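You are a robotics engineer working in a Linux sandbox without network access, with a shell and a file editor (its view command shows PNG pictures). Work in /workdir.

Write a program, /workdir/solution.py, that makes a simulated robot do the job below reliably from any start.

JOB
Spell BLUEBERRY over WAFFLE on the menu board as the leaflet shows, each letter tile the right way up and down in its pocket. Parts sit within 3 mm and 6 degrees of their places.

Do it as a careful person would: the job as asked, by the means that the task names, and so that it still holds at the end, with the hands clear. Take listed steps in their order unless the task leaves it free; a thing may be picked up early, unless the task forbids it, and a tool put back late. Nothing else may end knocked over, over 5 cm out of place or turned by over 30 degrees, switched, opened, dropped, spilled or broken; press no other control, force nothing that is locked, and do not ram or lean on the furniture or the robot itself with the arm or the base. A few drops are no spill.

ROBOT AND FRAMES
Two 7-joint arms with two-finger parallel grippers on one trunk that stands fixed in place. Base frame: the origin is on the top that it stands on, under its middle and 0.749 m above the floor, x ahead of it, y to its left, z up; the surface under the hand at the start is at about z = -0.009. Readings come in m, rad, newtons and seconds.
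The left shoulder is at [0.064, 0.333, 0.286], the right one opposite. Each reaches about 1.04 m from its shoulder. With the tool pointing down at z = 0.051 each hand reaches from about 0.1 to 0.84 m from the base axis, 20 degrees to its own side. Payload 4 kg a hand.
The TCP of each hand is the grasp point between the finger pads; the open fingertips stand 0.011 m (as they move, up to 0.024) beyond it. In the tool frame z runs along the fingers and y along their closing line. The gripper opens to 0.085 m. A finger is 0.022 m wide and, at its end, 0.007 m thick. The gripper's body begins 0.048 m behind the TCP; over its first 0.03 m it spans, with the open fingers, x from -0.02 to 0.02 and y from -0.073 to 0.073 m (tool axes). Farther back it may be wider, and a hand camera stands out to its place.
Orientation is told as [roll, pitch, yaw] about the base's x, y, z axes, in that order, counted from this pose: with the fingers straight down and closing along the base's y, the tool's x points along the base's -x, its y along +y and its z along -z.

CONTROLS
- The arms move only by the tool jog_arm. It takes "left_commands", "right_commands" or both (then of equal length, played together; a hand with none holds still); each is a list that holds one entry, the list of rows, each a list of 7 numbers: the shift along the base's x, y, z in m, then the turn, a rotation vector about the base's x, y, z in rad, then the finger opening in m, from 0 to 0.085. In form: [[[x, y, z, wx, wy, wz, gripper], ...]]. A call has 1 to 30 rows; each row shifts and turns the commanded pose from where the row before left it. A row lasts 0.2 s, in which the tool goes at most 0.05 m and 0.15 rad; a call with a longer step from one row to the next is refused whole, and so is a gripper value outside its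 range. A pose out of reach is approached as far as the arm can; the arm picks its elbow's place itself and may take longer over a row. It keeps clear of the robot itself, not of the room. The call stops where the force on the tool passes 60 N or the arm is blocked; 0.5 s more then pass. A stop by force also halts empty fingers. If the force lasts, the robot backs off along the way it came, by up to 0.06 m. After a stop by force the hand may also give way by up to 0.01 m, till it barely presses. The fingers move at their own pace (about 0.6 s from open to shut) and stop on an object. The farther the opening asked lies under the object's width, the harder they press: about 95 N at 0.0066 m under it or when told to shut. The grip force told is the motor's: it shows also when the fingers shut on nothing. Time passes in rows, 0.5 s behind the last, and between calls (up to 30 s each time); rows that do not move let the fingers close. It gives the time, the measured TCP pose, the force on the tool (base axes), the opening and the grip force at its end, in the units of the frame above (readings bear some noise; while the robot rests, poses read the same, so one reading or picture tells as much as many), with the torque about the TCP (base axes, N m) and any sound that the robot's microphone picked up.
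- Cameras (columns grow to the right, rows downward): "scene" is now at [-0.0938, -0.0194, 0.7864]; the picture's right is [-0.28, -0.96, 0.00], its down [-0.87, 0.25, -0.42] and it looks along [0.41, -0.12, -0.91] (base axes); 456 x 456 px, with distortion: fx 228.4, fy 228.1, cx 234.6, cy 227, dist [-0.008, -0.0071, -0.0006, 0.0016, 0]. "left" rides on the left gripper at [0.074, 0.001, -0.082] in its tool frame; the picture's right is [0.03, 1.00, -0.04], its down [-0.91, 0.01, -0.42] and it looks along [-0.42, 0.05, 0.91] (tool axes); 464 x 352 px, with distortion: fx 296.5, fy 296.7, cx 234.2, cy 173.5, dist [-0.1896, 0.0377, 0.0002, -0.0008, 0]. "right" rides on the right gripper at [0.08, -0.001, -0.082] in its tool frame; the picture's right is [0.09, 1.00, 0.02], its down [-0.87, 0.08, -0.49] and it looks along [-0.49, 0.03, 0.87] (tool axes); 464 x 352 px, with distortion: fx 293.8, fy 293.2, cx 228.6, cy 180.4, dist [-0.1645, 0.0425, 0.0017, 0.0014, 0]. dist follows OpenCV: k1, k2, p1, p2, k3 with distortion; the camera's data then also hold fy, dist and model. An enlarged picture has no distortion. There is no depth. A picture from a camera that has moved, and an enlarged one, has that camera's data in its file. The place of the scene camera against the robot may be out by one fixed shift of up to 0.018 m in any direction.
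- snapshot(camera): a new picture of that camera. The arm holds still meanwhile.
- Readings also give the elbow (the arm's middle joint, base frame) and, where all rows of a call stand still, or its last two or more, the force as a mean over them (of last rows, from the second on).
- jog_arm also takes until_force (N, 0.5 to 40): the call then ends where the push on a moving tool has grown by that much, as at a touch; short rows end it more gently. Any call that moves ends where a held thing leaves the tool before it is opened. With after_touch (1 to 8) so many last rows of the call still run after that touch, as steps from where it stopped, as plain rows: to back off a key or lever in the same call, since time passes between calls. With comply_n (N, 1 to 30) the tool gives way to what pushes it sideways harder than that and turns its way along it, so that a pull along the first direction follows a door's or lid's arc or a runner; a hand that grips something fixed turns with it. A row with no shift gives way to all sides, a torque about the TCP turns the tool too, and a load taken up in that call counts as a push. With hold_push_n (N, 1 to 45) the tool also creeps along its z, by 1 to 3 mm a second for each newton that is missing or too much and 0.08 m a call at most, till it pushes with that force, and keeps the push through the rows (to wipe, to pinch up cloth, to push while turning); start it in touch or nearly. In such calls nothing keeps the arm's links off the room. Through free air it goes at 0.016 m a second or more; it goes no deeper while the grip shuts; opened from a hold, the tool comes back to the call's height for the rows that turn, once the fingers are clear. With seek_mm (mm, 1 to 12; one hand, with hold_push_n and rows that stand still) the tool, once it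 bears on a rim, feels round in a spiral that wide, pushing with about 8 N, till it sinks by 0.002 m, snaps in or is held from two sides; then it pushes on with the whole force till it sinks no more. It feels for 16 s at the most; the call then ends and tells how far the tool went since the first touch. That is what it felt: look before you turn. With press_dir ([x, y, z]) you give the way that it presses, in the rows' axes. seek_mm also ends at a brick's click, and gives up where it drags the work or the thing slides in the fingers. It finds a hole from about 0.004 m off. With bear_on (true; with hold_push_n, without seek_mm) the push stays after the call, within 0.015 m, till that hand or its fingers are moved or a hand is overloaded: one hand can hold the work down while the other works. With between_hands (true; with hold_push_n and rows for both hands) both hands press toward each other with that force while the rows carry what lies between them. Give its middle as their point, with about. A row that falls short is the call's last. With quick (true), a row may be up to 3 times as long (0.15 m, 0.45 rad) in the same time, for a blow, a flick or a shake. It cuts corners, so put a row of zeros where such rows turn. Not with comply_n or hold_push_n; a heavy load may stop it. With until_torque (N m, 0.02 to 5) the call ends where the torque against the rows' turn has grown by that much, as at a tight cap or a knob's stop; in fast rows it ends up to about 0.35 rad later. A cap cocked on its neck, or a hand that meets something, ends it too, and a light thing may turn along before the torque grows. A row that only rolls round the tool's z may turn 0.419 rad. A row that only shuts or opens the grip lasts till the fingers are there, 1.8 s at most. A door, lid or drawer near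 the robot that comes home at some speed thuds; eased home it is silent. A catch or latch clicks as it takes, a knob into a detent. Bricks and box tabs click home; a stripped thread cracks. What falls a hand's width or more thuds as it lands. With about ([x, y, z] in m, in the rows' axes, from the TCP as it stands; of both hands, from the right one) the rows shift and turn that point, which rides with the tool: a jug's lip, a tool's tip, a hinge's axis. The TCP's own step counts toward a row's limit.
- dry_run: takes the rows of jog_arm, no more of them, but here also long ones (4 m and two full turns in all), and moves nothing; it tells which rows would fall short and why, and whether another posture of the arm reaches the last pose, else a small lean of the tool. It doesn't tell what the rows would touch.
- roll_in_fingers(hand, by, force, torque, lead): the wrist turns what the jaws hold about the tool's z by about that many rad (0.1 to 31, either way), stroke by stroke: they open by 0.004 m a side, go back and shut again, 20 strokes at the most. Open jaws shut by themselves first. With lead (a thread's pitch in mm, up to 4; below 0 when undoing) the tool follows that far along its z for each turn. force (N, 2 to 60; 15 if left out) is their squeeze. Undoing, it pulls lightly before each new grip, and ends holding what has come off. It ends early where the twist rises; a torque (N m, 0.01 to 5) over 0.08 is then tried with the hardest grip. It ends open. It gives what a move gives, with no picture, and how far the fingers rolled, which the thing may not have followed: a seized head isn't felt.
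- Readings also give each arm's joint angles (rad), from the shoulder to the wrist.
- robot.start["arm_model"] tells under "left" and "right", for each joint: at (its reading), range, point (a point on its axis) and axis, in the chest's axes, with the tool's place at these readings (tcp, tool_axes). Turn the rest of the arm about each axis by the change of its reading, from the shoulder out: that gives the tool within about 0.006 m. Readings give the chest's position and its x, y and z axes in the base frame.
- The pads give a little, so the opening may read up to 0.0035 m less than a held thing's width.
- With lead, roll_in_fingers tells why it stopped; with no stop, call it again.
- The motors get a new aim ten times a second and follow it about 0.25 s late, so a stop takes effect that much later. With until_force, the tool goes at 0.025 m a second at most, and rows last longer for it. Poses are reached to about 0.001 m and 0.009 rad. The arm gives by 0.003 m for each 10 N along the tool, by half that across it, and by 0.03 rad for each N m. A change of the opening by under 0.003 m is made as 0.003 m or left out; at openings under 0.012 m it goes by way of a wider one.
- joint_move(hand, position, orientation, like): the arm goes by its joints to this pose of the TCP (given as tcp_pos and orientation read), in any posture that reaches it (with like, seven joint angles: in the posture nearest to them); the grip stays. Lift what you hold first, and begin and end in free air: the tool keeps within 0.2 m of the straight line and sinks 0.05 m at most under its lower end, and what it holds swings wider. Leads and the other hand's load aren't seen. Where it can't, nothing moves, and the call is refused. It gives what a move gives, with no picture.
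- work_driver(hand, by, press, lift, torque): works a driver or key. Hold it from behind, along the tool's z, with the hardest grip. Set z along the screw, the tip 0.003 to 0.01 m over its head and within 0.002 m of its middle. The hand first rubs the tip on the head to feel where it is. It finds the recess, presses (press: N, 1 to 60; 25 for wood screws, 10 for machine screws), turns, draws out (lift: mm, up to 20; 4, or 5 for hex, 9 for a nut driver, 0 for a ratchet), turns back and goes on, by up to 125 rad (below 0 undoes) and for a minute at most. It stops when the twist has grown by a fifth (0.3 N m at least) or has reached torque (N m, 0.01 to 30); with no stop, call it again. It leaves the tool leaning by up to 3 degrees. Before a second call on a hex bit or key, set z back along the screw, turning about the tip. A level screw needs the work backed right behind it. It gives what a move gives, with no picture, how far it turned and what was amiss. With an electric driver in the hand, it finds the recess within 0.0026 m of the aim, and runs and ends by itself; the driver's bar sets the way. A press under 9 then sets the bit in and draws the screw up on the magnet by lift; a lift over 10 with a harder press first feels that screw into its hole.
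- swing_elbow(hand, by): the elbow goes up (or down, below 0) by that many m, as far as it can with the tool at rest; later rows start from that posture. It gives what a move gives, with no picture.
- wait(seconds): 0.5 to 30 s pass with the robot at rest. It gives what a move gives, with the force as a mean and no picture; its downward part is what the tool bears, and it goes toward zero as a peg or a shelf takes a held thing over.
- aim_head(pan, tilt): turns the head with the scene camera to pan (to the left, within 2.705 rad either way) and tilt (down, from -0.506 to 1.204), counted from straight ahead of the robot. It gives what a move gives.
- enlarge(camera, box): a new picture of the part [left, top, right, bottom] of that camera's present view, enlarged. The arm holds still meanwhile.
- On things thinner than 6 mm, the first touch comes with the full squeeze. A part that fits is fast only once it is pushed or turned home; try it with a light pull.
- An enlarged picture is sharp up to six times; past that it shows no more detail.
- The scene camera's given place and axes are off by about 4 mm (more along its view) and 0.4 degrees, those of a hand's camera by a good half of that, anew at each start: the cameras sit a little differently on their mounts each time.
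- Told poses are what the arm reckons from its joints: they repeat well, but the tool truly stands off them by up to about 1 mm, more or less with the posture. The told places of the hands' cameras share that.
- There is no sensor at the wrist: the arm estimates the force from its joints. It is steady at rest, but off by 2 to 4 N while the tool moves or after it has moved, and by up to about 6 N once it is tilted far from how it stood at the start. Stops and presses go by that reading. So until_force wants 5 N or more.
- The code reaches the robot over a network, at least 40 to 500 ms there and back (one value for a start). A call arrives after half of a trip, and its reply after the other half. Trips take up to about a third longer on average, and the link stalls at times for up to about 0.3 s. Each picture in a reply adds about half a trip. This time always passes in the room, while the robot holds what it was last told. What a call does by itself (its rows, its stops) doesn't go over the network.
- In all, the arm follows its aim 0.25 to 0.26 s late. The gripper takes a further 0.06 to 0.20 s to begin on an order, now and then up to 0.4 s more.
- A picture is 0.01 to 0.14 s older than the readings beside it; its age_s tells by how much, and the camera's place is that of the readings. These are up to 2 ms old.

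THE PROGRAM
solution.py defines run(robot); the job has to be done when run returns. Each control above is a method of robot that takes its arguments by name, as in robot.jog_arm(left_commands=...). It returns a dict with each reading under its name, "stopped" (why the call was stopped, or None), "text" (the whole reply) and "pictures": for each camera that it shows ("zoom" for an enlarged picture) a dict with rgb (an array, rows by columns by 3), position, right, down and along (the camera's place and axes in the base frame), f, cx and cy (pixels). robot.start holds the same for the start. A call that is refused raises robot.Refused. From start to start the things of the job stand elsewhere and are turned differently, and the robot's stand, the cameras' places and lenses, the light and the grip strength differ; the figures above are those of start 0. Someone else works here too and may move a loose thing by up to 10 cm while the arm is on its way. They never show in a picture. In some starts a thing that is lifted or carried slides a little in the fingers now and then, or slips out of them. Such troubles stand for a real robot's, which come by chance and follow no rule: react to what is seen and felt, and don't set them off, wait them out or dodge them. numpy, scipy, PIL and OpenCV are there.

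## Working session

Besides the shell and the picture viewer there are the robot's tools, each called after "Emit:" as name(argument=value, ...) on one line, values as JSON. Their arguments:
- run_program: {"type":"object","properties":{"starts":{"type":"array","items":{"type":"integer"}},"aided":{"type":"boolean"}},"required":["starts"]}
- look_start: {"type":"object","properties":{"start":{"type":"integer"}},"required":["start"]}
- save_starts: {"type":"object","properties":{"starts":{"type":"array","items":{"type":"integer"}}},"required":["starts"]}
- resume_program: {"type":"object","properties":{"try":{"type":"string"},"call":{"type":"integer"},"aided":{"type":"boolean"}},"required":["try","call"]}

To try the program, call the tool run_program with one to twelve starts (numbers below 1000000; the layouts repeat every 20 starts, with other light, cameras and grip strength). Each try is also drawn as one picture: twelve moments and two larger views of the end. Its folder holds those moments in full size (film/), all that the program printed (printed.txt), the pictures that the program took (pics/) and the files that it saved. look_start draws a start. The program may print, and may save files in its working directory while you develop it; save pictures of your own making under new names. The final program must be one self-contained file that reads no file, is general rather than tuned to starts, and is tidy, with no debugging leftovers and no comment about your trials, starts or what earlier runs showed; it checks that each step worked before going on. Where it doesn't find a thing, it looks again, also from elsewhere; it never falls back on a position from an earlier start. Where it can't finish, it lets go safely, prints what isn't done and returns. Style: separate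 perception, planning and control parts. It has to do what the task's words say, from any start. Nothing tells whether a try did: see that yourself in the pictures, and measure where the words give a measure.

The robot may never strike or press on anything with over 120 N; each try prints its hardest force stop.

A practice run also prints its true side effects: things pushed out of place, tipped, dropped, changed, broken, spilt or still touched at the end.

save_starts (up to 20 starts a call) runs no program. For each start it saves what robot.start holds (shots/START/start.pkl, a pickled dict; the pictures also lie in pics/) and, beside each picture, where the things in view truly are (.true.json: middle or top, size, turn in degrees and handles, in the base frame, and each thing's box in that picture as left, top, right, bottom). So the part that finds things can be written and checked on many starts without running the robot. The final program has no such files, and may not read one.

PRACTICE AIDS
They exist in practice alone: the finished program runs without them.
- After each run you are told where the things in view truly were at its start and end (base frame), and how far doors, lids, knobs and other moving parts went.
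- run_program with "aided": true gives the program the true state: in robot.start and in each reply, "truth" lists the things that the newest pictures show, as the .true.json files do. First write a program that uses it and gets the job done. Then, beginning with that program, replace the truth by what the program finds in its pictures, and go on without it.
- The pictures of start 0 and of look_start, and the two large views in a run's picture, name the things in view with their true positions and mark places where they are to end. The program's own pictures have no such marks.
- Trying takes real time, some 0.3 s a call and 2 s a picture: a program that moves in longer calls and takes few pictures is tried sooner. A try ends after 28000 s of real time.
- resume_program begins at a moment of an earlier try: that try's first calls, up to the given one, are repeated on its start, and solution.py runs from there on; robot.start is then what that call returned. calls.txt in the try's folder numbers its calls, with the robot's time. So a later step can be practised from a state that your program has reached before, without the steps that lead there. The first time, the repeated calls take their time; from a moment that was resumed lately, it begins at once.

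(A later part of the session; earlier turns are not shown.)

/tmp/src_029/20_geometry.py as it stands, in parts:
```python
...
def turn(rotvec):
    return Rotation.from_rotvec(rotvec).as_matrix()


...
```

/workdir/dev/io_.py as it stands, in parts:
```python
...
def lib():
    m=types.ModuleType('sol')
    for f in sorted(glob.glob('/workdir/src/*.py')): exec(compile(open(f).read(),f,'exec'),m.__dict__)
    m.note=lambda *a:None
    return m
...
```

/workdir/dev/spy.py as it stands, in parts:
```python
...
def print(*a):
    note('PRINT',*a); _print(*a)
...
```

Emit:
run_program(starts=[230,231,232,233,234,235,236,237,238,239])

```text
start 230: the program ran to its end; ended at 795 s after 389 calls; force stops 0; side effects: none; picture: runs/030_start230/film.png
truly, at the start (base frame, m): menu board middle [0.348, -0.055, 0.004], turned -94.0 degrees; letter b tile middle [0.399, 0.24, 0.002], turned 12.0 degrees; letter l tile middle [0.268, 0.265, 0.002], turned -82.0 degrees; letter u tile middle [0.22, 0.225, 0.002], turned 48.0 degrees; letter e tile middle [0.22, -0.433, 0.002], turned 62.0 degrees; letter b tile middle [0.409, -0.469, 0.002], turned -149.0 degrees; letter e tile middle [0.322, -0.387, 0.002], turned -117.0 degrees; letter r tile middle [0.378, -0.279, 0.002], turned -94.0 degrees; letter r tile middle [0.298, 0.329, 0.002], turned 85.0 degrees; letter y tile middle [0.198, 0.323, 0.002], turned 180.0 degrees; letter w tile middle [0.133, -0.253, 0.002], turned -103.0 degrees; letter a tile middle [0.308, 0.382, 0.002], turned -175.0 degrees; letter f tile middle [0.343, 0.19, 0.002], turned 120.0 degrees; letter f tile middle [0.45, 0.171, 0.002], turned 72.0 degrees; letter l tile middle [0.511, -0.438, 0.002], turned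 -14.0 degrees; letter e tile middle [0.47, -0.332, 0.002], turned 71.0 degrees
truly, at the end (base frame, m): menu board middle [0.348, -0.055, 0.004], turned -94.0 degrees; letter b tile middle [0.366, -0.056, 0.017], turned -94.0 degrees; letter l tile middle [0.293, -0.109, 0.017], turned -94.0 degrees; letter u tile middle [0.371, 0.02, 0.017], turned -94.0 degrees; letter e tile middle [0.291, -0.147, 0.017], turned -94.0 degrees; letter b tile middle [0.375, 0.097, 0.017], turned -94.0 degrees; letter e tile middle [0.363, -0.094, 0.017], turned -93.0 degrees; letter r tile middle [0.361, -0.132, 0.017], turned -94.0 degrees; letter r tile middle [0.359, -0.171, 0.017], turned -94.0 degrees; letter y tile middle [0.356, -0.209, 0.017], turned -94.0 degrees; letter w tile middle [0.304, 0.044, 0.017], turned -94.0 degrees; letter a tile middle [0.301, 0.005, 0.017], turned -94.0 degrees; letter f tile middle [0.296, -0.071, 0.017], turned -94.0 degrees; letter f tile middle [0.299, -0.032, 0.017], turned -94.0 degrees; letter l tile middle [0.373, 0.058, 0.017], turned -93.0 degrees; letter e tile middle [0.368, -0.018, 0.017], turned -94.0 degrees
Done: the board reads BLUEBERRY over WAFFLE.

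start 231: the program ran to its end; ended at 685 s after 357 calls; force stops 0; side effects: none; picture: runs/030_start231/film.png
truly, at the start (base frame, m): menu board middle [0.351, -0.077, 0.007], turned -91.0 degrees; letter b tile middle [0.284, 0.258, 0.005], turned -135.0 degrees; letter l tile middle [0.207, -0.263, 0.005], turned 96.0 degrees; letter u tile middle [0.364, -0.332, 0.005], turned -120.0 degrees; letter e tile middle [0.29, -0.374, 0.005], turned 123.0 degrees; letter b tile middle [0.46, -0.408, 0.005], turned 146.0 degrees; letter e tile middle [0.322, 0.158, 0.005], turned 123.0 degrees; letter r tile middle [0.257, -0.459, 0.005], turned 180.0 degrees; letter r tile middle [0.126, 0.208, 0.005], turned -62.0 degrees; letter y tile middle [0.269, 0.197, 0.005], turned -19.0 degrees; letter w tile middle [0.506, -0.524, 0.005], turned -138.0 degrees; letter a tile middle [0.416, -0.367, 0.005], turned 167.0 degrees; letter f tile middle [0.198, 0.216, 0.005], turned 6.0 degrees; letter l tile middle [0.108, 0.104, 0.005], turned -139.0 degrees; letter e tile middle [0.501, 0.167, 0.005], turned -53.0 degrees; letter t tile middle [0.414, 0.352, 0.005], turned -31.0 degrees
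truly, at the end (base frame, m): menu board middle [0.351, -0.077, 0.007], turned -91.0 degrees; letter b tile middle [0.369, -0.078, 0.02], turned -91.0 degrees; letter l tile middle [0.299, -0.134, 0.02], turned -91.0 degrees; letter u tile middle [0.37, -0.001, 0.02], turned -91.0 degrees; letter e tile middle [0.298, -0.172, 0.02], turned -91.0 degrees; letter b tile middle [0.371, 0.076, 0.02], turned -91.0 degrees; letter e tile middle [0.369, -0.04, 0.02], turned -91.0 degrees; letter r tile middle [0.366, -0.193, 0.02], turned -91.0 degrees; letter r tile middle [0.367, -0.154, 0.02], turned -91.0 degrees; letter y tile middle [0.366, -0.231, 0.02], turned -91.0 degrees; letter w tile middle [0.302, 0.02, 0.02], turned -91.0 degrees; letter a tile middle [0.3, -0.019, 0.02], turned -91.0 degrees; letter f tile middle [0.3, -0.057, 0.02], turned -91.0 degrees; letter f tile middle [0.299, -0.096, 0.02], turned -91.0 degrees; letter l tile middle [0.371, 0.037, 0.02], turned -91.0 degrees; letter e tile middle [0.368, -0.116, 0.02], turned -91.0 degrees
Done: the board reads BLUEBERRY over WAFFLE.

start 232: the program ran to its end; ended at 927 s after 424 calls; force stops 0; side effects: none; picture: runs/030_start232/film.png
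truly, at the start (base frame, m): menu board middle [0.297, -0.083, 0.002], turned -76.0 degrees; letter b tile middle [0.541, -0.439, 0.0], turned 170.0 degrees; letter l tile middle [0.313, 0.267, 0.0], turned 96.0 degrees; letter u tile middle [0.574, -0.305, 0.0], turned -46.0 degrees; letter e tile middle [0.506, 0.237, 0.0], turned -101.0 degrees; letter b tile middle [0.277, 0.342, 0.0], turned -142.0 degrees; letter e tile middle [0.321, -0.505, 0.0], turned -160.0 degrees; letter r tile middle [0.28, 0.144, 0.0], turned -91.0 degrees; letter r tile middle [0.251, -0.487, 0.0], turned -55.0 degrees; letter y tile middle [0.385, -0.43, 0.0], turned 3.0 degrees; letter w tile middle [0.363, 0.214, 0.0], turned 95.0 degrees; letter a tile middle [0.203, 0.339, 0.0], turned 62.0 degrees; letter f tile middle [0.099, 0.082, 0.0], turned -137.0 degrees; letter f tile middle [0.395, -0.368, 0.0], turned 22.0 degrees; letter l tile middle [0.151, -0.345, 0.0], turned -92.0 degrees; letter e tile middle [0.123, 0.251, 0.0], turned 5.0 degrees
truly, at the end (base frame, m): menu board middle [0.297, -0.083, 0.002], turned -76.0 degrees; letter b tile middle [0.277, 0.067, 0.014], turned -76.0 degrees; letter l tile middle [0.286, 0.03, 0.014], turned -76.0 degrees; letter u tile middle [0.295, -0.006, 0.014], turned -75.0 degrees; letter e tile middle [0.323, -0.115, 0.014], turned -76.0 degrees; letter b tile middle [0.314, -0.079, 0.014], turned -76.0 degrees; letter e tile middle [0.305, -0.043, 0.014], turned -76.0 degrees; letter r tile middle [0.333, -0.151, 0.014], turned -76.0 degrees; letter r tile middle [0.343, -0.188, 0.014], turned -76.0 degrees; letter y tile middle [0.352, -0.224, 0.014], turned -75.0 degrees; letter w tile middle [0.225, -0.005, 0.014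], turned -76.0 degrees; letter a tile middle [0.235, -0.041, 0.014], turned -76.0 degrees; letter f tile middle [0.244, -0.078, 0.014], turned -76.0 degrees; letter f tile middle [0.253, -0.114, 0.014], turned -75.0 degrees; letter l tile middle [0.263, -0.15, 0.014], turned -76.0 degrees; letter e tile middle [0.273, -0.187, 0.014], turned -76.0 degrees
Done: the board reads BLUEBERRY over WAFFLE.

start 233: the program ran to its end; ended at 950 s after 454 calls; force stops 0; side effects: none; picture: runs/030_start233/film.png
truly, at the start (base frame, m): menu board middle [0.372, -0.103, 0.01], turned -94.0 degrees; letter b tile middle [0.076, -0.492, 0.008], turned 174.0 degrees; letter l tile middle [0.383, -0.321, 0.008], turned 81.0 degrees; letter u tile middle [0.344, 0.218, 0.008], turned 149.0 degrees; letter e tile middle [0.088, -0.238, 0.008], turned -15.0 degrees; letter b tile middle [0.492, 0.232, 0.008], turned 96.0 degrees; letter e tile middle [0.312, -0.506, 0.008], turned 130.0 degrees; letter r tile middle [0.402, 0.125, 0.008], turned -72.0 degrees; letter r tile middle [0.263, 0.267, 0.008], turned -48.0 degrees; letter y tile middle [0.302, 0.133, 0.008], turned 45.0 degrees; letter w tile middle [0.224, 0.199, 0.008], turned -114.0 degrees; letter a tile middle [0.489, 0.159, 0.008], turned -73.0 degrees; letter f tile middle [0.298, -0.395, 0.008], turned -95.0 degrees; letter f tile middle [0.522, -0.421, 0.008], turned 144.0 degrees; letter l tile middle [0.418, 0.357, 0.008], turned -94.0 degrees; letter e tile middle [0.392, -0.45, 0.008], turned -15.0 degrees
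truly, at the end (base frame, m): menu board middle [0.372, -0.102, 0.01], turned -94.0 degrees; letter b tile middle [0.389, -0.104, 0.022], turned -93.0 degrees; letter l tile middle [0.319, -0.155, 0.022], turned -94.0 degrees; letter u tile middle [0.394, -0.03, 0.022], turned -94.0 degrees; letter e tile middle [0.317, -0.192, 0.022], turned -94.0 degrees; letter b tile middle [0.399, 0.045, 0.022], turned -94.0 degrees; letter e tile middle [0.387, -0.141, 0.022], turned -93.0 degrees; letter r tile middle [0.382, -0.214, 0.022], turned -94.0 degrees; letter r tile middle [0.384, -0.177, 0.022], turned -94.0 degrees; letter y tile middle [0.38, -0.252, 0.022], turned -94.0 degrees; letter w tile middle [0.329, -0.007, 0.022], turned -94.0 degrees; letter a tile middle [0.326, -0.044, 0.022], turned -94.0 degrees; letter f tile middle [0.322, -0.118, 0.022], turned -94.0 degrees; letter f tile middle [0.324, -0.081, 0.022], turned -94.0 degrees; letter l tile middle [0.396, 0.008, 0.022], turned -93.0 degrees; letter e tile middle [0.392, -0.067, 0.022], turned -94.0 degrees
Setback: the fingers did not close on the U.
Done: the board reads BLUEBERRY over WAFFLE.

start 234: the program ran to its end; ended at 976 s after 470 calls; force stops 0; side effects: none; picture: runs/030_start234/film.png
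truly, at the start (base frame, m): menu board middle [0.311, 0.337, 0.004], turned -86.0 degrees; letter b tile middle [0.244, 0.632, 0.002], turned 79.0 degrees; letter l tile middle [0.103, 0.599, 0.002], turned -149.0 degrees; letter u tile middle [0.481, 0.038, 0.002], turned -160.0 degrees; letter e tile middle [0.323, 0.829, 0.002], turned -140.0 degrees; letter b tile middle [0.311, 0.618, 0.002], turned 133.0 degrees; letter e tile middle [0.083, 0.224, 0.002], turned -146.0 degrees; letter r tile middle [0.295, 0.692, 0.002], turned 18.0 degrees; letter r tile middle [0.464, -0.045, 0.002], turned 123.0 degrees; letter y tile middle [0.453, 0.618, 0.002], turned -13.0 degrees; letter w tile middle [0.258, -0.059, 0.002], turned -11.0 degrees; letter a tile middle [0.117, 0.49, 0.002], turned -29.0 degrees; letter f tile middle [0.288, 0.0, 0.002], turned -99.0 degrees; letter f tile middle [0.063, 0.111, 0.002], turned -101.0 degrees; letter l tile middle [0.383, 0.64, 0.002], turned 134.0 degrees; letter e tile middle [0.38, 0.084, 0.002], turned -47.0 degrees
truly, at the end (base frame, m): menu board middle [0.311, 0.337, 0.004], turned -86.0 degrees; letter b tile middle [0.329, 0.338, 0.017], turned -86.0 degrees; letter l tile middle [0.262, 0.275, 0.017], turned -86.0 degrees; letter u tile middle [0.323, 0.417, 0.017], turned -86.0 degrees; letter e tile middle [0.331, 0.299, 0.017], turned -86.0 degrees; letter b tile middle [0.318, 0.496, 0.017], turned -86.0 degrees; letter e tile middle [0.265, 0.235, 0.017], turned -86.0 degrees; letter r tile middle [0.336, 0.22, 0.017], turned -86.0 degrees; letter r tile middle [0.334, 0.259, 0.017], turned -86.0 degrees; letter y tile middle [0.339, 0.181, 0.017], turned -86.0 degrees; letter w tile middle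 [0.252, 0.432, 0.017], turned -86.0 degrees; letter a tile middle [0.254, 0.393, 0.017], turned -87.0 degrees; letter f tile middle [0.259, 0.314, 0.017], turned -87.0 degrees; letter f tile middle [0.257, 0.353, 0.017], turned -87.0 degrees; letter l tile middle [0.321, 0.456, 0.017], turned -86.0 degrees; letter e tile middle [0.326, 0.378, 0.017], turned -86.0 degrees
Setback: the left hand lost its tile.
Done: the board reads BLUEBERRY over WAFFLE.

start 235: the program ran to its end; ended at 1138 s after 529 calls; force stops 0; side effects: none; picture: runs/030_start235/film.png
truly, at the start (base frame, m): menu board middle [0.293, 0.231, 0.006], turned -87.0 degrees; letter b tile middle [0.243, 0.521, 0.004], turned -9.0 degrees; letter l tile middle [0.16, -0.154, 0.004], turned 156.0 degrees; letter e tile middle [0.011, 0.439, 0.004], turned -166.0 degrees; letter b tile middle [0.38, -0.193, 0.004], turned 76.0 degrees; letter e tile middle [0.23, 0.599, 0.004], turned 127.0 degrees; letter r tile middle [0.393, -0.107, 0.004], turned 19.0 degrees; letter y tile middle [0.303, -0.162, 0.004], turned 171.0 degrees; letter w tile middle [0.339, 0.567, 0.004], turned -173.0 degrees; letter a tile middle [0.337, 0.487, 0.004], turned 122.0 degrees; letter f tile middle [0.195, -0.027, 0.004], turned 60.0 degrees; letter l tile middle [0.519, -0.002, 0.004], turned 25.0 degrees; letter e tile middle [0.432, -0.037, 0.004], turned -160.0 degrees; letter p tile middle [0.301, -0.045, 0.004], turned -105.0 degrees; letter t tile middle [0.298, 0.683, 0.004], turned -118.0 degrees; letter k tile middle [0.249, -0.107, 0.004], turned -19.0 degrees
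truly, at the end (base frame, m): menu board middle [0.293, 0.231, 0.006], turned -87.0 degrees; letter b tile middle [0.312, 0.232, 0.021], turned -87.0 degrees; letter l tile middle [0.24, 0.165, 0.021], turned -87.0 degrees; letter u tile middle [0.308, 0.315, 0.021], turned -87.0 degrees; letter e tile middle [0.242, 0.123, 0.021], turned -87.0 degrees; letter b tile middle [0.303, 0.4, 0.021], turned -87.0 degrees; letter e tile middle [0.314, 0.19, 0.021], turned -87.0 degrees; letter r tile middle [0.316, 0.147, 0.021], turned -87.0 degrees; letter r tile middle [0.319, 0.106, 0.021], turned -87.0 degrees; letter y tile middle [0.321, 0.064, 0.021], turned -87.0 degrees; letter w tile middle [0.231, 0.333, 0.021], turned -87.0 degrees; letter a tile middle [0.233, 0.291, 0.021], turned -87.0 degrees; letter f tile middle [0.236, 0.249, 0.021], turned -87.0 degrees; letter f tile middle [0.238, 0.207, 0.021], turned -87.0 degrees; letter l tile middle [0.305, 0.357, 0.021], turned -87.0 degrees; letter e tile middle [0.309, 0.274, 0.021], turned -87.0 degrees
Setback: the fingers did not close on the L.
Setback: the right hand lost its tile.
Done: the board reads BLUEBERRY over WAFFLE.

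start 236: the program ran to its end; ended at 857 s after 420 calls; force stops 0; side effects: none; picture: runs/030_start236/film.png
truly, at the start (base frame, m): menu board middle [0.328, -0.042, 0.01], turned -93.0 degrees; letter b tile middle [0.491, -0.469, 0.008], turned 136.0 degrees; letter u tile middle [0.437, 0.195, 0.008], turned 53.0 degrees; letter e tile middle [0.205, 0.254, 0.008], turned -110.0 degrees; letter b tile middle [0.298, -0.433, 0.008], turned 159.0 degrees; letter e tile middle [0.362, -0.396, 0.008], turned -45.0 degrees; letter r tile middle [0.351, 0.212, 0.008], turned -146.0 degrees; letter r tile middle [0.508, -0.371, 0.008], turned -108.0 degrees; letter y tile middle [0.379, -0.32, 0.008], turned -23.0 degrees; letter w tile middle [0.203, 0.42, 0.008], turned 149.0 degrees; letter a tile middle [0.438, 0.26, 0.008], turned -91.0 degrees; letter f tile middle [0.113, -0.19, 0.008], turned 177.0 degrees; letter f tile middle [0.327, 0.294, 0.008], turned 60.0 degrees; letter l tile middle [0.141, 0.272, 0.008], turned 1.0 degrees; letter e tile middle [0.121, 0.198, 0.008], turned 140.0 degrees; leaflet middle [0.567, -0.081, 0.135], turned -94.0 degrees
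truly, at the end (base frame, m): menu board middle [0.328, -0.042, 0.01], turned -93.0 degrees; letter b tile middle [0.355, 0.123, 0.024], turned -93.0 degrees; letter l tile middle [0.27, -0.101, 0.024], turned -93.0 degrees; letter u tile middle [0.351, 0.04, 0.024], turned -93.0 degrees; letter e tile middle [0.345, -0.083, 0.024], turned -93.0 degrees; letter b tile middle [0.347, -0.042, 0.024], turned -93.0 degrees; letter e tile middle [0.349, -0.002, 0.024], turned -93.0 degrees; letter r tile middle [0.343, -0.125, 0.024], turned -93.0 degrees; letter r tile middle [0.341, -0.166, 0.024], turned -93.0 degrees; letter y tile middle [0.338, -0.208, 0.024], turned -93.0 degrees; letter w tile middle [0.278, 0.065, 0.024], turned -93.0 degrees; letter a tile middle [0.276, 0.023, 0.024], turned -93.0 degrees; letter f tile middle [0.273, -0.018, 0.024], turned -93.0 degrees; letter f tile middle [0.272, -0.06, 0.024], turned -93.0 degrees; letter l tile middle [0.353, 0.082, 0.024], turned -93.0 degrees; letter e tile middle [0.268, -0.142, 0.024], turned -92.0 degrees
Done: the board reads BLUEBERRY over WAFFLE.

start 237: the program ran to its end; ended at 960 s after 424 calls; force stops 0; side effects: none; picture: runs/030_start237/film.png
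truly, at the start (base frame, m): menu board middle [0.335, -0.155, 0.007], turned -93.0 degrees; letter b tile middle [0.327, 0.121, 0.004], turned 150.0 degrees; letter l tile middle [0.362, -0.446, 0.004], turned -110.0 degrees; letter u tile middle [0.296, -0.457, 0.004], turned 24.0 degrees; letter e tile middle [0.118, -0.264, 0.004], turned -85.0 degrees; letter b tile middle [0.414, -0.459, 0.004], turned 162.0 degrees; letter e tile middle [0.452, 0.119, 0.004], turned -69.0 degrees; letter r tile middle [0.181, -0.559, 0.004], turned 63.0 degrees; letter r tile middle [0.367, 0.357, 0.004], turned 85.0 degrees; letter y tile middle [0.395, 0.085, 0.004], turned -167.0 degrees; letter w tile middle [0.328, 0.212, 0.004], turned 81.0 degrees; letter a tile middle [0.296, 0.373, 0.004], turned -124.0 degrees; letter f tile middle [0.307, -0.554, 0.004], turned -117.0 degrees; letter f tile middle [0.202, 0.242, 0.004], turned 173.0 degrees; letter l tile middle [0.512, -0.438, 0.004], turned 156.0 degrees; letter e tile middle [0.271, 0.103, 0.004], turned -169.0 degrees
truly, at the end (base frame, m): menu board middle [0.335, -0.155, 0.007], turned -93.0 degrees; letter b tile middle [0.354, -0.156, 0.02], turned -93.0 degrees; letter l tile middle [0.361, -0.034, 0.02], turned -93.0 degrees; letter u tile middle [0.359, -0.075, 0.02], turned -93.0 degrees; letter e tile middle [0.276, -0.252, 0.02], turned -93.0 degrees; letter b tile middle [0.363, 0.006, 0.02], turned -93.0 degrees; letter e tile middle [0.356, -0.116, 0.02], turned -93.0 degrees; letter r tile middle [0.347, -0.277, 0.02], turned -93.0 degrees; letter r tile middle [0.349, -0.237, 0.02], turned -93.0 degrees; letter y tile middle [0.345, -0.317, 0.02], turned -93.0 degrees; letter w tile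 middle [0.287, -0.051, 0.02], turned -93.0 degrees; letter a tile middle [0.285, -0.092, 0.02], turned -93.0 degrees; letter f tile middle [0.281, -0.172, 0.02], turned -93.0 degrees; letter f tile middle [0.283, -0.132, 0.02], turned -93.0 degrees; letter l tile middle [0.278, -0.212, 0.02], turned -93.0 degrees; letter e tile middle [0.352, -0.196, 0.02], turned -93.0 degrees
Setback: the fingers did not close on the U.
Setback: the right hand lost its tile.
Done: the board reads BLUEBERRY over WAFFLE.

start 238: the program ran to its end; ended at 1164 s after 552 calls; force stops 0; side effects: none; picture: runs/030_start238/film.png
truly, at the start (base frame, m): menu board middle [0.275, -0.15, 0.002], turned -91.0 degrees; letter b tile middle [0.302, -0.551, 0.0], turned -45.0 degrees; letter l tile middle [0.122, -0.013, 0.0], turned 105.0 degrees; letter u tile middle [0.496, -0.49, 0.0], turned 55.0 degrees; letter e tile middle [0.217, 0.118, 0.0], turned 47.0 degrees; letter b tile middle [0.359, -0.395, 0.0], turned 158.0 degrees; letter e tile middle [0.092, 0.235, 0.0], turned -168.0 degrees; letter r tile middle [0.366, 0.092, 0.0], turned 35.0 degrees; letter r tile middle [0.07, -0.563, 0.0], turned -26.0 degrees; letter y tile middle [0.423, -0.389, 0.0], turned 153.0 degrees; letter w tile middle [0.371, 0.163, 0.0], turned -107.0 degrees; letter f tile middle [0.273, 0.302, 0.0], turned 14.0 degrees; letter f tile middle [0.243, 0.166, 0.0], turned -123.0 degrees; letter l tile middle [0.33, -0.478, 0.0], turned -180.0 degrees; letter e tile middle [0.302, 0.091, 0.0], turned -175.0 degrees; leaflet middle [0.527, -0.11, 0.119], turned -89.0 degrees
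truly, at the end (base frame, m): menu board middle [0.275, -0.15, 0.002], turned -91.0 degrees; letter b tile middle [0.296, 0.006, 0.015], turned -91.0 degrees; letter l tile middle [0.221, -0.207, 0.015], turned -91.0 degrees; letter u tile middle [0.294, -0.072, 0.015], turned -91.0 degrees; letter e tile middle [0.292, -0.189, 0.015], turned -91.0 degrees; letter b tile middle [0.293, -0.15, 0.015], turned -92.0 degrees; letter e tile middle [0.221, -0.246, 0.015], turned -91.0 degrees; letter r tile middle [0.292, -0.228, 0.015], turned -91.0 degrees; letter r tile middle [0.291, -0.267, 0.015], turned -91.0 degrees; letter y tile middle [0.29, -0.306, 0.015], turned -92.0 degrees; letter w tile middle [0.225, -0.051, 0.015], turned -92.0 degrees; letter a tile middle [0.224, -0.09, 0.015], turned -91.0 degrees; letter f tile middle [0.224, -0.129, 0.015], turned -91.0 degrees; letter f tile middle [0.223, -0.168, 0.015], turned -91.0 degrees; letter l tile middle [0.295, -0.033, 0.015], turned -91.0 degrees; letter e tile middle [0.294, -0.111, 0.015], turned -91.0 degrees
Setback: the A does not go down.
Done: the board reads BLUEBERRY over WAFFLE.

start 239: the program ran to its end; ended at 1109 s after 548 calls; force stops 0; side effects: none; picture: runs/030_start239/film.png
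truly, at the start (base frame, m): menu board middle [0.223, -0.165, 0.01], turned -84.0 degrees; letter b tile middle [0.332, 0.083, 0.008], turned 44.0 degrees; letter u tile middle [0.123, 0.052, 0.008], turned -59.0 degrees; letter e tile middle [0.392, -0.562, 0.008], turned 35.0 degrees; letter b tile middle [0.441, 0.141, 0.008], turned 1.0 degrees; letter e tile middle [0.38, 0.222, 0.008], turned -137.0 degrees; letter r tile middle [0.172, 0.168, 0.008], turned 92.0 degrees; letter r tile middle [0.332, -0.494, 0.008], turned 94.0 degrees; letter y tile middle [0.411, -0.473, 0.008], turned -156.0 degrees; letter w tile middle [0.518, -0.557, 0.008], turned -102.0 degrees; letter a tile middle [0.252, 0.135, 0.008], turned 120.0 degrees; letter f tile middle [0.219, 0.25, 0.008], turned 100.0 degrees; letter l tile middle [0.385, 0.162, 0.008], turned 80.0 degrees; letter e tile middle [0.354, -0.366, 0.008], turned -157.0 degrees; leaflet middle [0.503, -0.168, 0.129], turned -91.0 degrees; letter t tile middle [0.301, 0.261, 0.008], turned -77.0 degrees
truly, at the end (base frame, m): menu board middle [0.223, -0.165, 0.01], turned -84.0 degrees; letter b tile middle [0.224, -0.017, 0.022], turned -84.0 degrees; letter l tile middle [0.18, -0.226, 0.022], turned -84.0 degrees; letter u tile middle [0.231, -0.09, 0.022], turned -84.0 degrees; letter e tile middle [0.244, -0.2, 0.022], turned -83.0 degrees; letter b tile middle [0.239, -0.164, 0.022], turned -84.0 degrees; letter e tile middle [0.236, -0.127, 0.022], turned -84.0 degrees; letter r tile middle [0.248, -0.237, 0.022], turned -84.0 degrees; letter r tile middle [0.251, -0.273, 0.022], turned -84.0 degrees; letter y tile middle [0.256, -0.31, 0.022], turned -84.0 degrees; letter w tile middle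 [0.164, -0.079, 0.022], turned -84.0 degrees; letter a tile middle [0.168, -0.116, 0.022], turned -84.0 degrees; letter f tile middle [0.172, -0.153, 0.022], turned -84.0 degrees; letter f tile middle [0.176, -0.189, 0.022], turned -84.0 degrees; letter l tile middle [0.228, -0.054, 0.022], turned -84.0 degrees; letter e tile middle [0.184, -0.262, 0.022], turned -84.0 degrees
Setback: the left hand lost its tile.
Done: the board reads BLUEBERRY over WAFFLE.
```

```bash
cd /workdir && cat src/10_head.py; grep -n "POCKET" src/*.py | head -20
```

```text
"""Spell BLUEBERRY over WAFFLE with letter tiles on the menu board.

Parts, in this order:
  shapes      what the tiles, the board and the leaflet look like
  geometry    poses and solids
  perception  pictures -> poses of things, and a map that keeps them
  planning    map -> grasps, routes and viewpoints that are clear and in reach
  control     moving the arms, and the job itself, step by checked step

Poses are 4 x 4 matrices in the base frame; lengths are in m unless marked MM.
"""
import copy
import itertools
from collections import Counter, namedtuple
from contextlib import suppress
from functools import lru_cache

import cv2
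import numpy as np
from scipy.ndimage import gaussian_filter1d
from scipy.optimize import least_squares
from scipy.spatial import ConvexHull
from scipy.spatial.transform import Rotation

# =============================================================================
# Shapes
# =============================================================================
# Nominal sizes. The whole set is some percent larger or smaller; that scale is
# measured. In a thing's own frame x runs along the writing, y up the letters
# and z out of the face.

MM = 0.001
WORDS = ("BLUEBERRY", "WAFFLE")
SPELLING = "".join(WORDS)  # also the leaflet's order of work

TILE = np.array([32, 40, 18]) * MM  # origin: middle of the lettered face
TILE_MIDDLE = np.array([0, 0, -TILE[2] / 2])

BOARD = np.array([380, 210, 22]) * MM  # origin: middle of the slate's surface
SLATE_HEIGHT = 16 * MM
FRAME_WIDTH = 8 * MM
RIM_HEIGHT = 6 * MM
RIM_OUTER = np.array([19.5, 23.5]) * MM  # half sizes
RIM_INNER = np.array([16.4, 20.4]) * MM
RIM_CHAMFER = np.array([1.25, 1.45]) * MM  # wide, deep
POCKETS = np.array([
    [(i - (len(word) - 1) / 2) * 2 * RIM_OUTER[0], row, 0]
    for word, row in zip(WORDS, (18 * MM, -52 * MM)) for i in range(len(word))])

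# The leaflet stands like a tent. Its corners in widths, from the middle of its front foot.
LEAFLET = np.array([(x, y, z) for x in (-0.5, 0.5) for y, z in ((0, 0), (0.36, 0.635), (0.46, 0))])

# Letter outlines in mm, ink to the left of the line; "|" begins a hole.
# K, P and T are known only so that they are not taken for other letters.
GLYPHS = {
    "A": "-13.1,-14.5 -7.9,-14.5 -4.8,-6.4 4.8,-6.5 8,-14.6 13.2,-14.6 1.8,14.4 -1.8,14.5"
         "| 2.8,-1.5 -2.8,-1.4 -0.1,5.6",
    "B": "-10.1,-14.4 0,-14.4 4.5,-13.8 7.8,-11.9 9.6,-9.2 10.1,-6.2 9.6,-3.5 8.2,-1.1 5.1,1.1"
         " 6.6,2.6 7.5,4.5 7.8,6.8 7.2,9.6 5.5,12 2.6,13.8 -1.5,14.4 -10.1,14.4"
         "| -0.7,-2.4 1.6,-2.6 3.2,-3.3 4.2,-4.5 4.5,-6.3 3.7,-8 2.1,-9 -0.1,-9.4 -4.7,-9.4"
         " -4.7,-2.3"
         "| -2.1,9.3 0.1,9.1 1.2,8.4 2.1,7.3 2,5.1 1.2,3.8 -0.6,2.9 -4.7,2.6 -4.6,9.3",
    "E": "-8.7,-14.5 8.7,-14.5 8.7,-9.4 -3.2,-9.4 -3.2,-2.4 8,-2.4 7.9,2.7 -3.2,2.7 -3.2,9.3"
         " 8.3,9.3 8.3,14.5 -8.8,14.5",
    "F": "-8.1,14.4 -8.1,-14.4 -2.6,-14.4 -2.5,-1.7 8.1,-1.7 8.1,3.3 -2.5,3.3 -2.5,9.4 8.2,9.4"
         " 8.2,14.5",
    "K": "-13.1,-14.4 -7.6,-14.4 -7.5,-2 5.3,-14.4 12.9,-14.3 -2.8,0.8 9.8,14.4 2.8,14.4"
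         " -7.5,3.2 -7.6,14.4 -13,14.4",
    "L": "-8.9,-14.4 9,-14.4 9,-9.4 -3.4,-9.4 -3.4,14.5 -8.9,14.5",
    "P": "-0.1,14.5 -9.4,14.5 -9.3,-14.5 -3.9,-14.6 -3.9,-2.8 -0.1,-2.6 3.5,-2.1 6.9,-0.4"
         " 8.9,2.6 9.5,5.8 9,9 7.2,11.9 4.1,13.8"
         "| -0.6,9.4 2.3,9 3.6,7.4 3.8,5.9 3.4,3.9 1.4,2.5 -3.9,2.4 -3.8,9.3",
    "R": "-11.6,-14.4 -6.1,-14.4 -6.1,-2.8 -4.9,-2.6 -3.1,-3.1 -0.6,-5.5 5.2,-14.5 11.7,-14.5"
         " 4.3,-3.3 2.3,-0.9 4.6,1.4 5.5,3.6 5.9,5.8 5.3,9.3 3.4,12 0,13.9 -4.4,14.5 -11.5,14.4"
         "| -2.2,9.2 -0.3,8.2 0.3,6.3 0.1,4.8 -0.6,3.6 -2.2,2.7 -6.1,2.4 -6,9.6",
    "T": "-12.3,9.5 -2.7,9.4 -2.8,-14.5 2.8,-14.5 2.8,9.4 12.3,9.4 12.2,14.4 -12.1,14.4",
    "U": "7,14.6 7,-2.8 6.8,-5.3 5.9,-7.2 4.4,-8.4 2.3,-9.2 0,-9.5 -2.4,-9.3 -4.3,-8.4 -5.9,-7.2"
         " -6.8,-5.4 -7.1,-2.8 -7,14.6 -12.5,14.6 -12.5,-3 -11.6,-8 -9,-11.7 -4.7,-14 -0.1,-14.6"
         " 5,-13.8 9.1,-11.6 11.7,-7.7 12.5,-3 12.5,14.6",
    "W": "-6.2,-14.4 -5,-14.3 0,6.4 5,-14.3 6.2,-14.3 13.2,14.7 9.7,14.7 5.7,-2.4 1.5,14.7"
         " -1.5,14.7 -5.6,-2.6 -9.7,14.7 -13.2,14.7",
    "Y": "6.8,14.4 0,5.5 -6.7,14.5 -13.2,14.5 -2.6,0.5 -2.6,-14.4 2.6,-14.4 2.6,0.5 13.1,14.4",
}

# Straight edges of the board's heading in mm, paint to the left of the line.
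HEADING = (
    "-100.7,80.4 -100.7,69.5 | -93.7,85 -104.5,85 | -96.6,69.2 -96.6,80.4 | -71.9,83.9 -71.9,69.5"
    "| -70.9,68.2 -65,68.2 | -67.9,72.7 -67.9,80.2 | -63.7,84.9 -70.6,84.9 | -50.5,83.9 -55.8,69.4"
    "| -40.7,71.7 -45,83.4 | -40.6,84 -35.9,76.3 | -35.4,74.7 -35.4,69.3 | -31.3,69.5 -31.3,74.5"
    "| -30.8,76.1 -26.9,82.7 | 19.8,83.7 19.8,70 | 27.4,84.9 20.8,84.9 | 35.7,83.9 35.7,69.6"
    "| 47.2,84.9 36.9,84.9 | 38.6,68.2 48.4,68.2 | 68.4,83.3 68.4,69.8 | 72.4,69.9 72.4,83.2"
    "| 79.9,83.9 74.6,69.5 | 89.8,70.7 85.2,83.5 | 92,83.7 92,69.5 | 95.9,72.5 95.9,83.3"
    "| 93,68.2 103.3,68.2 | 103.3,71.4 96.9,71.4")


def outlines(text):
    """The lines of a GLYPHS entry or of HEADING as arrays of (x, y) in m."""
    return [np.array([point.split(",") for point in line.split()], float) * MM
            for line in text.split("|")]


src/10_head.py:46:POCKETS = np.array([
src/33_board.py:17:    for (number, pocket), axis, sign in itertools.product(enumerate(POCKETS), (0, 1), (-1, 1)):
src/33_board.py:22:        shared = np.linalg.norm(POCKETS - pocket - 2 * RIM_OUTER[axis] * out, axis=1).min() < MM
src/33_board.py:35:        inside = np.abs(sight_lines - POCKETS[number])[..., :2] < TILE[:2] / 2 + 2 * MM
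src/33_board.py:38:        letters.append((ink[::6] + POCKETS[number] + TILE[2] * UP, to_ink[::6]))
src/33_board.py:78:    for pocket in POCKETS:
src/35_world.py:27:        return self.board.pose @ frame((POCKETS[number] + TILE[2] * UP) * self.scale)
src/35_world.py:121:        place = apply(fit.pose, (POCKETS[number] + TILE[2] * UP) * self.scale)
```

```bash
cd /workdir && cat > /tmp/ends.py <<'EOF'
import sys; sys.path.insert(0,'/workdir/dev')
from io_ import *
from scipy.optimize import least_squares, linear_sum_assignment
S=lib()
T='''220 319 -191 2 -94 14: 336 -192 266 -243 340 -118 263 -280 345 -45 333 -229 331 -266 328 -302 326 -339 276 -95 273 -132 269 -206 271 -169 342 -81 338 -155
221 381 294 1 -94 13: 409 442 407 405 404 367 401 330 398 293 324 205 389 182 392 219 386 144 339 391 335 354 330 279 332 317 327 242 395 256
222 204 531 1 -84 14: 206 683 160 470 214 608 164 432 222 533 226 496 230 458 233 420 237 383 145 620 149 582 157 507 153 545 210 645 218 571
223 329 -34 2 -86 14: 346 -32 339 78 341 41 348 -70 336 116 285 -130 353 -144 351 -106 355 -181 274 56 276 19 281 -55 278 -18 283 -92 344 5
224 314 43 6 -94 19: 334 42 255 -16 339 125 336 84 345 208 252 -57 328 -41 325 -82 322 -124 266 151 263 110 261 68 258 27 342 167 330 0
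225 290 -100 8 -87 22: 309 -99 239 -165 305 -17 241 -206 300 64 306 -58 316 -222 314 -181 318 -263 230 -1 232 -42 234 -83 237 -123 302 24 312 -140
226 311 136 8 -103 21: 367 291 357 251 348 212 320 91 330 131 235 49 302 12 311 52 292 -27 281 248 272 208 263 168 254 128 245 89 339 172
227 347 3 1 -93 14: 373 154 371 115 369 78 367 40 365 3 291 -88 359 -111 360 -73 356 -148 303 100 300 63 298 25 296 -13 294 -50 363 -35
228 369 -80 5 -98 17: 386 -82 401 29 396 -9 391 -45 406 65 308 -166 371 -192 376 -156 367 -229 332 19 327 -18 322 -55 318 -92 313 -128 381 -119
229 394 -62 7 -84 19: 395 88 350 -123 403 14 407 -23 411 -60 415 -97 419 -133 422 -171 426 -207 335 25 339 -12 343 -48 347 -86 399 51 354 -159
230 348 -55 4 -94 17: 366 -56 293 -109 371 20 291 -147 375 97 363 -94 361 -132 359 -171 356 -209 304 44 301 5 296 -71 299 -32 373 58 368 -18
231 351 -77 7 -91 20: 369 -78 299 -134 370 -1 298 -172 371 76 369 -40 366 -193 367 -154 366 -231 302 20 300 -19 300 -57 299 -96 371 37 368 -116
232 297 -83 2 -76 14: 277 67 286 30 295 -6 323 -115 314 -79 305 -43 333 -151 343 -188 352 -224 225 -5 235 -41 244 -78 253 -114 263 -150 273 -187
233 372 -102 10 -94 22: 389 -104 319 -155 394 -30 317 -192 399 45 387 -141 382 -214 384 -177 380 -252 329 -7 326 -44 322 -118 324 -81 396 8 392 -67
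234 311 337 4 -86 17: 329 338 262 275 323 417 331 299 318 496 265 235 336 220 334 259 339 181 252 432 254 393 259 314 257 353 321 456 326 378
235 293 231 6 -87 21: 312 232 240 165 308 315 242 123 303 400 314 190 316 147 319 106 321 64 231 333 233 291 236 249 238 207 305 357 309 274
236 328 -42 10 -93 24: 355 123 270 -101 351 40 345 -83 347 -42 349 -2 343 -125 341 -166 338 -208 278 65 276 23 273 -18 272 -60 353 82 268 -142
237 335 -155 7 -93 20: 354 -156 361 -34 359 -75 276 -252 363 6 356 -116 347 -277 349 -237 345 -317 287 -51 285 -92 281 -172 283 -132 278 -212 352 -196
238 275 -150 2 -91 15: 296 6 221 -207 294 -72 292 -189 293 -150 221 -246 292 -228 291 -267 290 -306 225 -51 224 -90 224 -129 223 -168 295 -33 294 -111
239 223 -165 10 -84 22: 224 -17 180 -226 231 -90 244 -200 239 -164 236 -127 248 -237 251 -273 256 -310 164 -79 168 -116 172 -153 176 -189 228 -54 184 -262'''
for l in T.split('\n'):
    h,t=l.split(':'); n,x,y,z,a,tz=map(float,h.split()); P=np.array(t.split(),float).reshape(15,2); L=np.array(list(S.SPELLING))
    def res(p):
        Q=(S.POCKETS*1e3*p[1])@S.turn(S.UP*np.radians(p[0])).T; Q=Q[:,:2]+(x,y)
        d=np.linalg.norm(P[:,None]-Q,axis=2)+1e4*(L[:,None]!=L); i,j=linear_sum_assignment(d); return (P[i]-Q[j]).ravel()
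    f=least_squares(res,[a,1.0],bounds=([a-.5,.85],[a+.5,1.15]))
    print(int(n),'scale %.3f worst offset %.1f mm, height over seat %.1f mm'%(f.x[1],np.linalg.norm(f.fun.reshape(-1,2),axis=1).max(),tz-z-13.2*f.x[1]))
EOF
python3 /tmp/ends.py; ls runs/030_start238/pics | grep png | wc -l; awk '{printf "%s:%s ",$1,substr($4,1,4)}' runs/030_start238/calls.txt | fold -w 4000 | tail -c 2600
```

```text
220 scale 0.947 worst offset 1.3 mm, height over seat -0.5 mm
221 scale 0.957 worst offset 1.1 mm, height over seat -0.6 mm
222 scale 0.966 worst offset 1.1 mm, height over seat 0.3 mm
223 scale 0.952 worst offset 1.1 mm, height over seat -0.6 mm
224 scale 1.067 worst offset 1.2 mm, height over seat -1.1 mm
225 scale 1.052 worst offset 0.9 mm, height over seat 0.1 mm
226 scale 1.048 worst offset 1.0 mm, height over seat -0.8 mm
227 scale 0.968 worst offset 1.2 mm, height over seat 0.2 mm
228 scale 0.952 worst offset 0.9 mm, height over seat -0.6 mm
229 scale 0.951 worst offset 1.0 mm, height over seat -0.6 mm
230 scale 0.981 worst offset 0.9 mm, height over seat 0.1 mm
231 scale 0.984 worst offset 1.1 mm, height over seat 0.0 mm
232 scale 0.963 worst offset 1.1 mm, height over seat -0.7 mm
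233 scale 0.951 worst offset 1.1 mm, height over seat -0.6 mm
234 scale 1.012 worst offset 1.0 mm, height over seat -0.4 mm
235 scale 1.078 worst offset 1.4 mm, height over seat 0.8 mm
236 scale 1.061 worst offset 1.3 mm, height over seat -0.0 mm
237 scale 1.036 worst offset 1.2 mm, height over seat -0.7 mm
238 scale 1.000 worst offset 1.0 mm, height over seat -0.2 mm
239 scale 0.944 worst offset 1.2 mm, height over seat -0.5 mm
121
4:dry_ 265:jog_ 266:snap 267:jog_ 268:jog_ 269:jog_ 270:jog_ 271:dry_ 272:jog_ 273:jog_ 274:snap 275:jog_ 276:jog_ 277:jog_ 278:jog_ 279:snap 280:swin 281:dry_ 282:jog_ 283:jog_ 284:snap 285:jog_ 286:jog_ 287:jog_ 288:jog_ 289:dry_ 290:jog_ 291:snap 292:jog_ 293:jog_ 294:jog_ 295:jog_ 296:snap 297:jog_ 298:jog_ 299:jog_ 300:jog_ 301:snap 302:dry_ 303:jog_ 304:snap 305:jog_ 306:jog_ 307:jog_ 308:jog_ 309:dry_ 310:jog_ 311:snap 312:jog_ 313:jog_ 314:jog_ 315:jog_ 316:jog_ 317:snap 318:dry_ 319:jog_ 320:jog_ 321:dry_ 322:jog_ 323:jog_ 324:snap 325:dry_ 326:jog_ 327:snap 328:jog_ 329:jog_ 330:jog_ 331:jog_ 332:dry_ 333:jog_ 334:snap 335:jog_ 336:jog_ 337:jog_ 338:jog_ 339:snap 340:dry_ 341:jog_ 342:jog_ 343:dry_ 344:jog_ 345:jog_ 346:snap 347:jog_ 348:jog_ 349:jog_ 350:jog_ 351:dry_ 352:jog_ 353:snap 354:jog_ 355:jog_ 356:jog_ 357:snap 358:jog_ 359:jog_ 360:jog_ 361:snap 362:jog_ 363:jog_ 364:jog_ 365:dry_ 366:jog_ 367:snap 368:jog_ 369:jog_ 370:jog_ 371:jog_ 372:snap 373:dry_ 374:jog_ 375:snap 376:dry_ 377:jog_ 378:snap 379:dry_ 380:jog_ 381:jog_ 382:snap 383:enla 384:dry_ 385:jog_ 386:jog_ 387:snap 388:dry_ 389:jog_ 390:snap 391:dry_ 392:jog_ 393:snap 394:jog_ 395:jog_ 396:jog_ 397:jog_ 398:dry_ 399:jog_ 400:jog_ 401:snap 402:jog_ 403:jog_ 404:jog_ 405:jog_ 406:snap 407:dry_ 408:jog_ 409:jog_ 410:dry_ 411:jog_ 412:jog_ 413:snap 414:jog_ 415:jog_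 416:jog_ 417:jog_ 418:dry_ 419:jog_ 420:snap 421:jog_ 422:jog_ 423:jog_ 424:jog_ 425:snap 426:dry_ 427:jog_ 428:snap 429:jog_ 430:jog_ 431:jog_ 432:jog_ 433:dry_ 434:jog_ 435:snap 436:jog_ 437:jog_ 438:jog_ 439:jog_ 440:snap 441:dry_ 442:jog_ 443:jog_ 444:dry_ 445:jog_ 446:jog_ 447:snap 448:jog_ 449:jog_ 450:jog_ 451:jog_ 452:dry_ 453:jog_ 454:snap 455:jog_ 456:jog_ 457:
jog_ 458:jog_ 459:snap 460:dry_ 461:jog_ 462:snap 463:jog_ 464:jog_ 465:jog_ 466:jog_ 467:dry_ 468:jog_ 469:snap 470:jog_ 471:jog_ 472:jog_ 473:jog_ 474:snap 475:dry_ 476:jog_ 477:snap 478:jog_ 479:jog_ 480:jog_ 481:jog_ 482:dry_ 483:jog_ 484:snap 485:jog_ 486:jog_ 487:jog_ 488:jog_ 489:snap 490:jog_ 491:jog_ 492:jog_ 493:jog_ 494:jog_ 495:snap 496:dry_ 497:jog_ 498:jog_ 499:swin 500:dry_ 501:jog_ 502:jog_ 503:snap 504:jog_ 505:jog_ 506:jog_ 507:jog_ 508:dry_ 509:jog_ 510:jog_ 511:snap 512:jog_ 513:jog_ 514:jog_ 515:jog_ 516:snap 517:dry_ 518:jog_ 519:snap 520:dry_ 521:jog_ 522:snap 523:dry_ 524:jog_ 525:jog_ 526:dry_ 527:jog_ 528:jog_ 529:snap 530:jog_ 531:jog_ 532:jog_ 533:jog_ 534:dry_ 535:jog_ 536:snap 537:jog_ 538:jog_ 539:jog_ 540:jog_ 541:jog_ 542:snap 543:swin 544:dry_ 545:jog_ 546:snap 547:dry_ 548:jog_ 549:snap 550:dry_ 551:jog_ 552:jog_ 
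```

View /workdir/runs/030_start238/film.png

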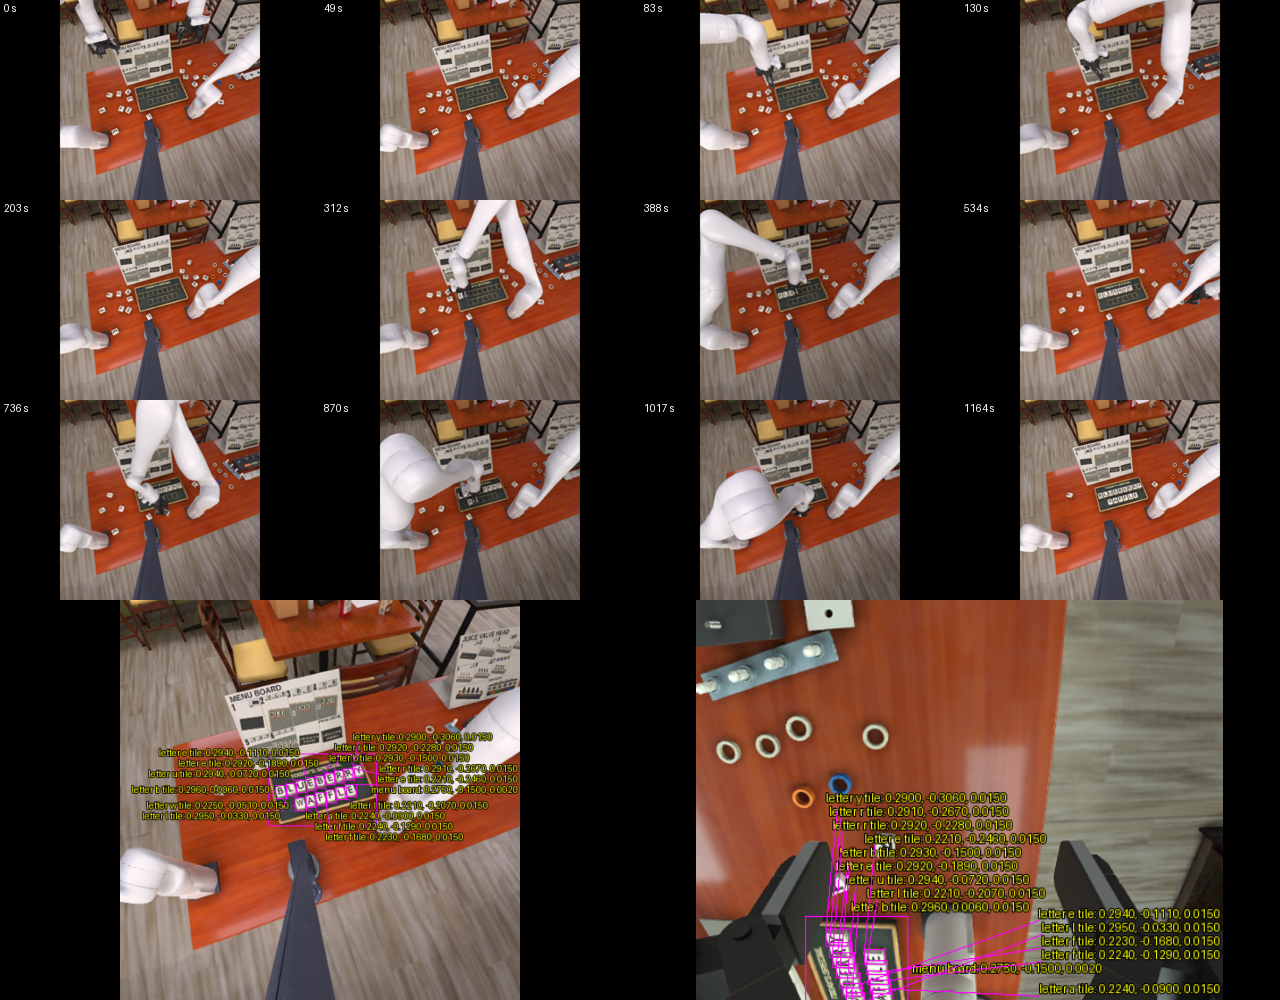

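```bash
cd /workdir && d=runs/030_start238; ls $d/pics | grep png | sed -n '78,95p' | tr '\n' ' '; echo; grep -n "snapshot\|enlarge" $d/calls.txt | awk '{print NR, $0}' | sed -n '78,92p'; sed -n 351,364p $d/calls.txt; cat dev/sheet.py
```

```text
368_right.png 376_right.png 381_right.png 388_left.png 395_left.png 400_left.png 404_left.png 410_left.png 415_left.png 418_left.png 421_left.png 426_scene.png 427_zoom.png 431_left.png 434_left.png 437_left.png 446_left.png 451_left.png 
78 346:346 762.9 s snapshot
79 353:353 772.7 s snapshot
80 357:357 779.4 s snapshot
81 361:361 785.3 s snapshot
82 367:367 793.7 s snapshot
83 372:372 801.8 s snapshot
84 375:375 804.9 s snapshot
85 378:378 811.3 s snapshot
86 382:382 823.2 s snapshot
87 383:383 826.6 s enlarge
88 387:387 840.9 s snapshot
89 390:390 847.1 s snapshot
90 393:393 852.2 s snapshot
91 401:401 870.6 s snapshot
92 406:406 878.1 s snapshot
351 770.3 s dry_run
352 772.5 s jog_arm
353 772.7 s snapshot
354 774.7 s jog_arm
355 777.4 s jog_arm
356 779.2 s jog_arm
357 779.4 s snapshot
358 781.4 s jog_arm
359 784.1 s jog_arm
360 785.2 s jog_arm
361 785.3 s snapshot
362 787.3 s jog_arm
363 790.0 s jog_arm
364 791.0 s jog_arm
import sys,glob,numpy as np
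from PIL import Image, ImageDraw
def sheet(ims,out,cols=4,scale=1.0,labels=None):
    ims=[Image.fromarray(i) if isinstance(i,np.ndarray) else i for i in ims]
    w=max(i.width for i in ims); h=max(i.height for i in ims)
    rows=(len(ims)+cols-1)//cols
    W=Image.new('RGB',(w*min(cols,len(ims)),h*rows))
    for j,i in enumerate(ims): W.paste(i,(w*(j%cols),h*(j//cols)))
    if scale!=1: W=W.resize((int(W.width*scale),int(W.height*scale)),Image.LANCZOS)
    if labels:
        d=ImageDraw.Draw(W)
        for j,l in enumerate(labels): d.text((w*(j%cols)*scale+3,h*(j//cols)*scale+2),str(l),fill=(0,255,0))
    W.save(out)
if __name__=='__main__':
    fs=sys.argv[3:]
    sheet([Image.open(f).convert('RGB') for f in fs],'/workdir/my/a.png',int(sys.argv[1]),float(sys.argv[2]),[f.split('/')[-1] for f in fs])
```

```bash
cd /workdir && d=runs/030_start238/pics; python3 dev/sheet.py 3 1 $d/388_left.png $d/395_left.png $d/400_left.png $d/404_left.png $d/446_left.png $d/451_left.png
cat > solution.py <<'EOF'
def run(robot):
    print("\n".join(l[:260] for l in robot.start["text"].split("\n") if not l.startswith(("right_", "truth", "chest", "head"))))
EOF
```

```text
(no output)
```

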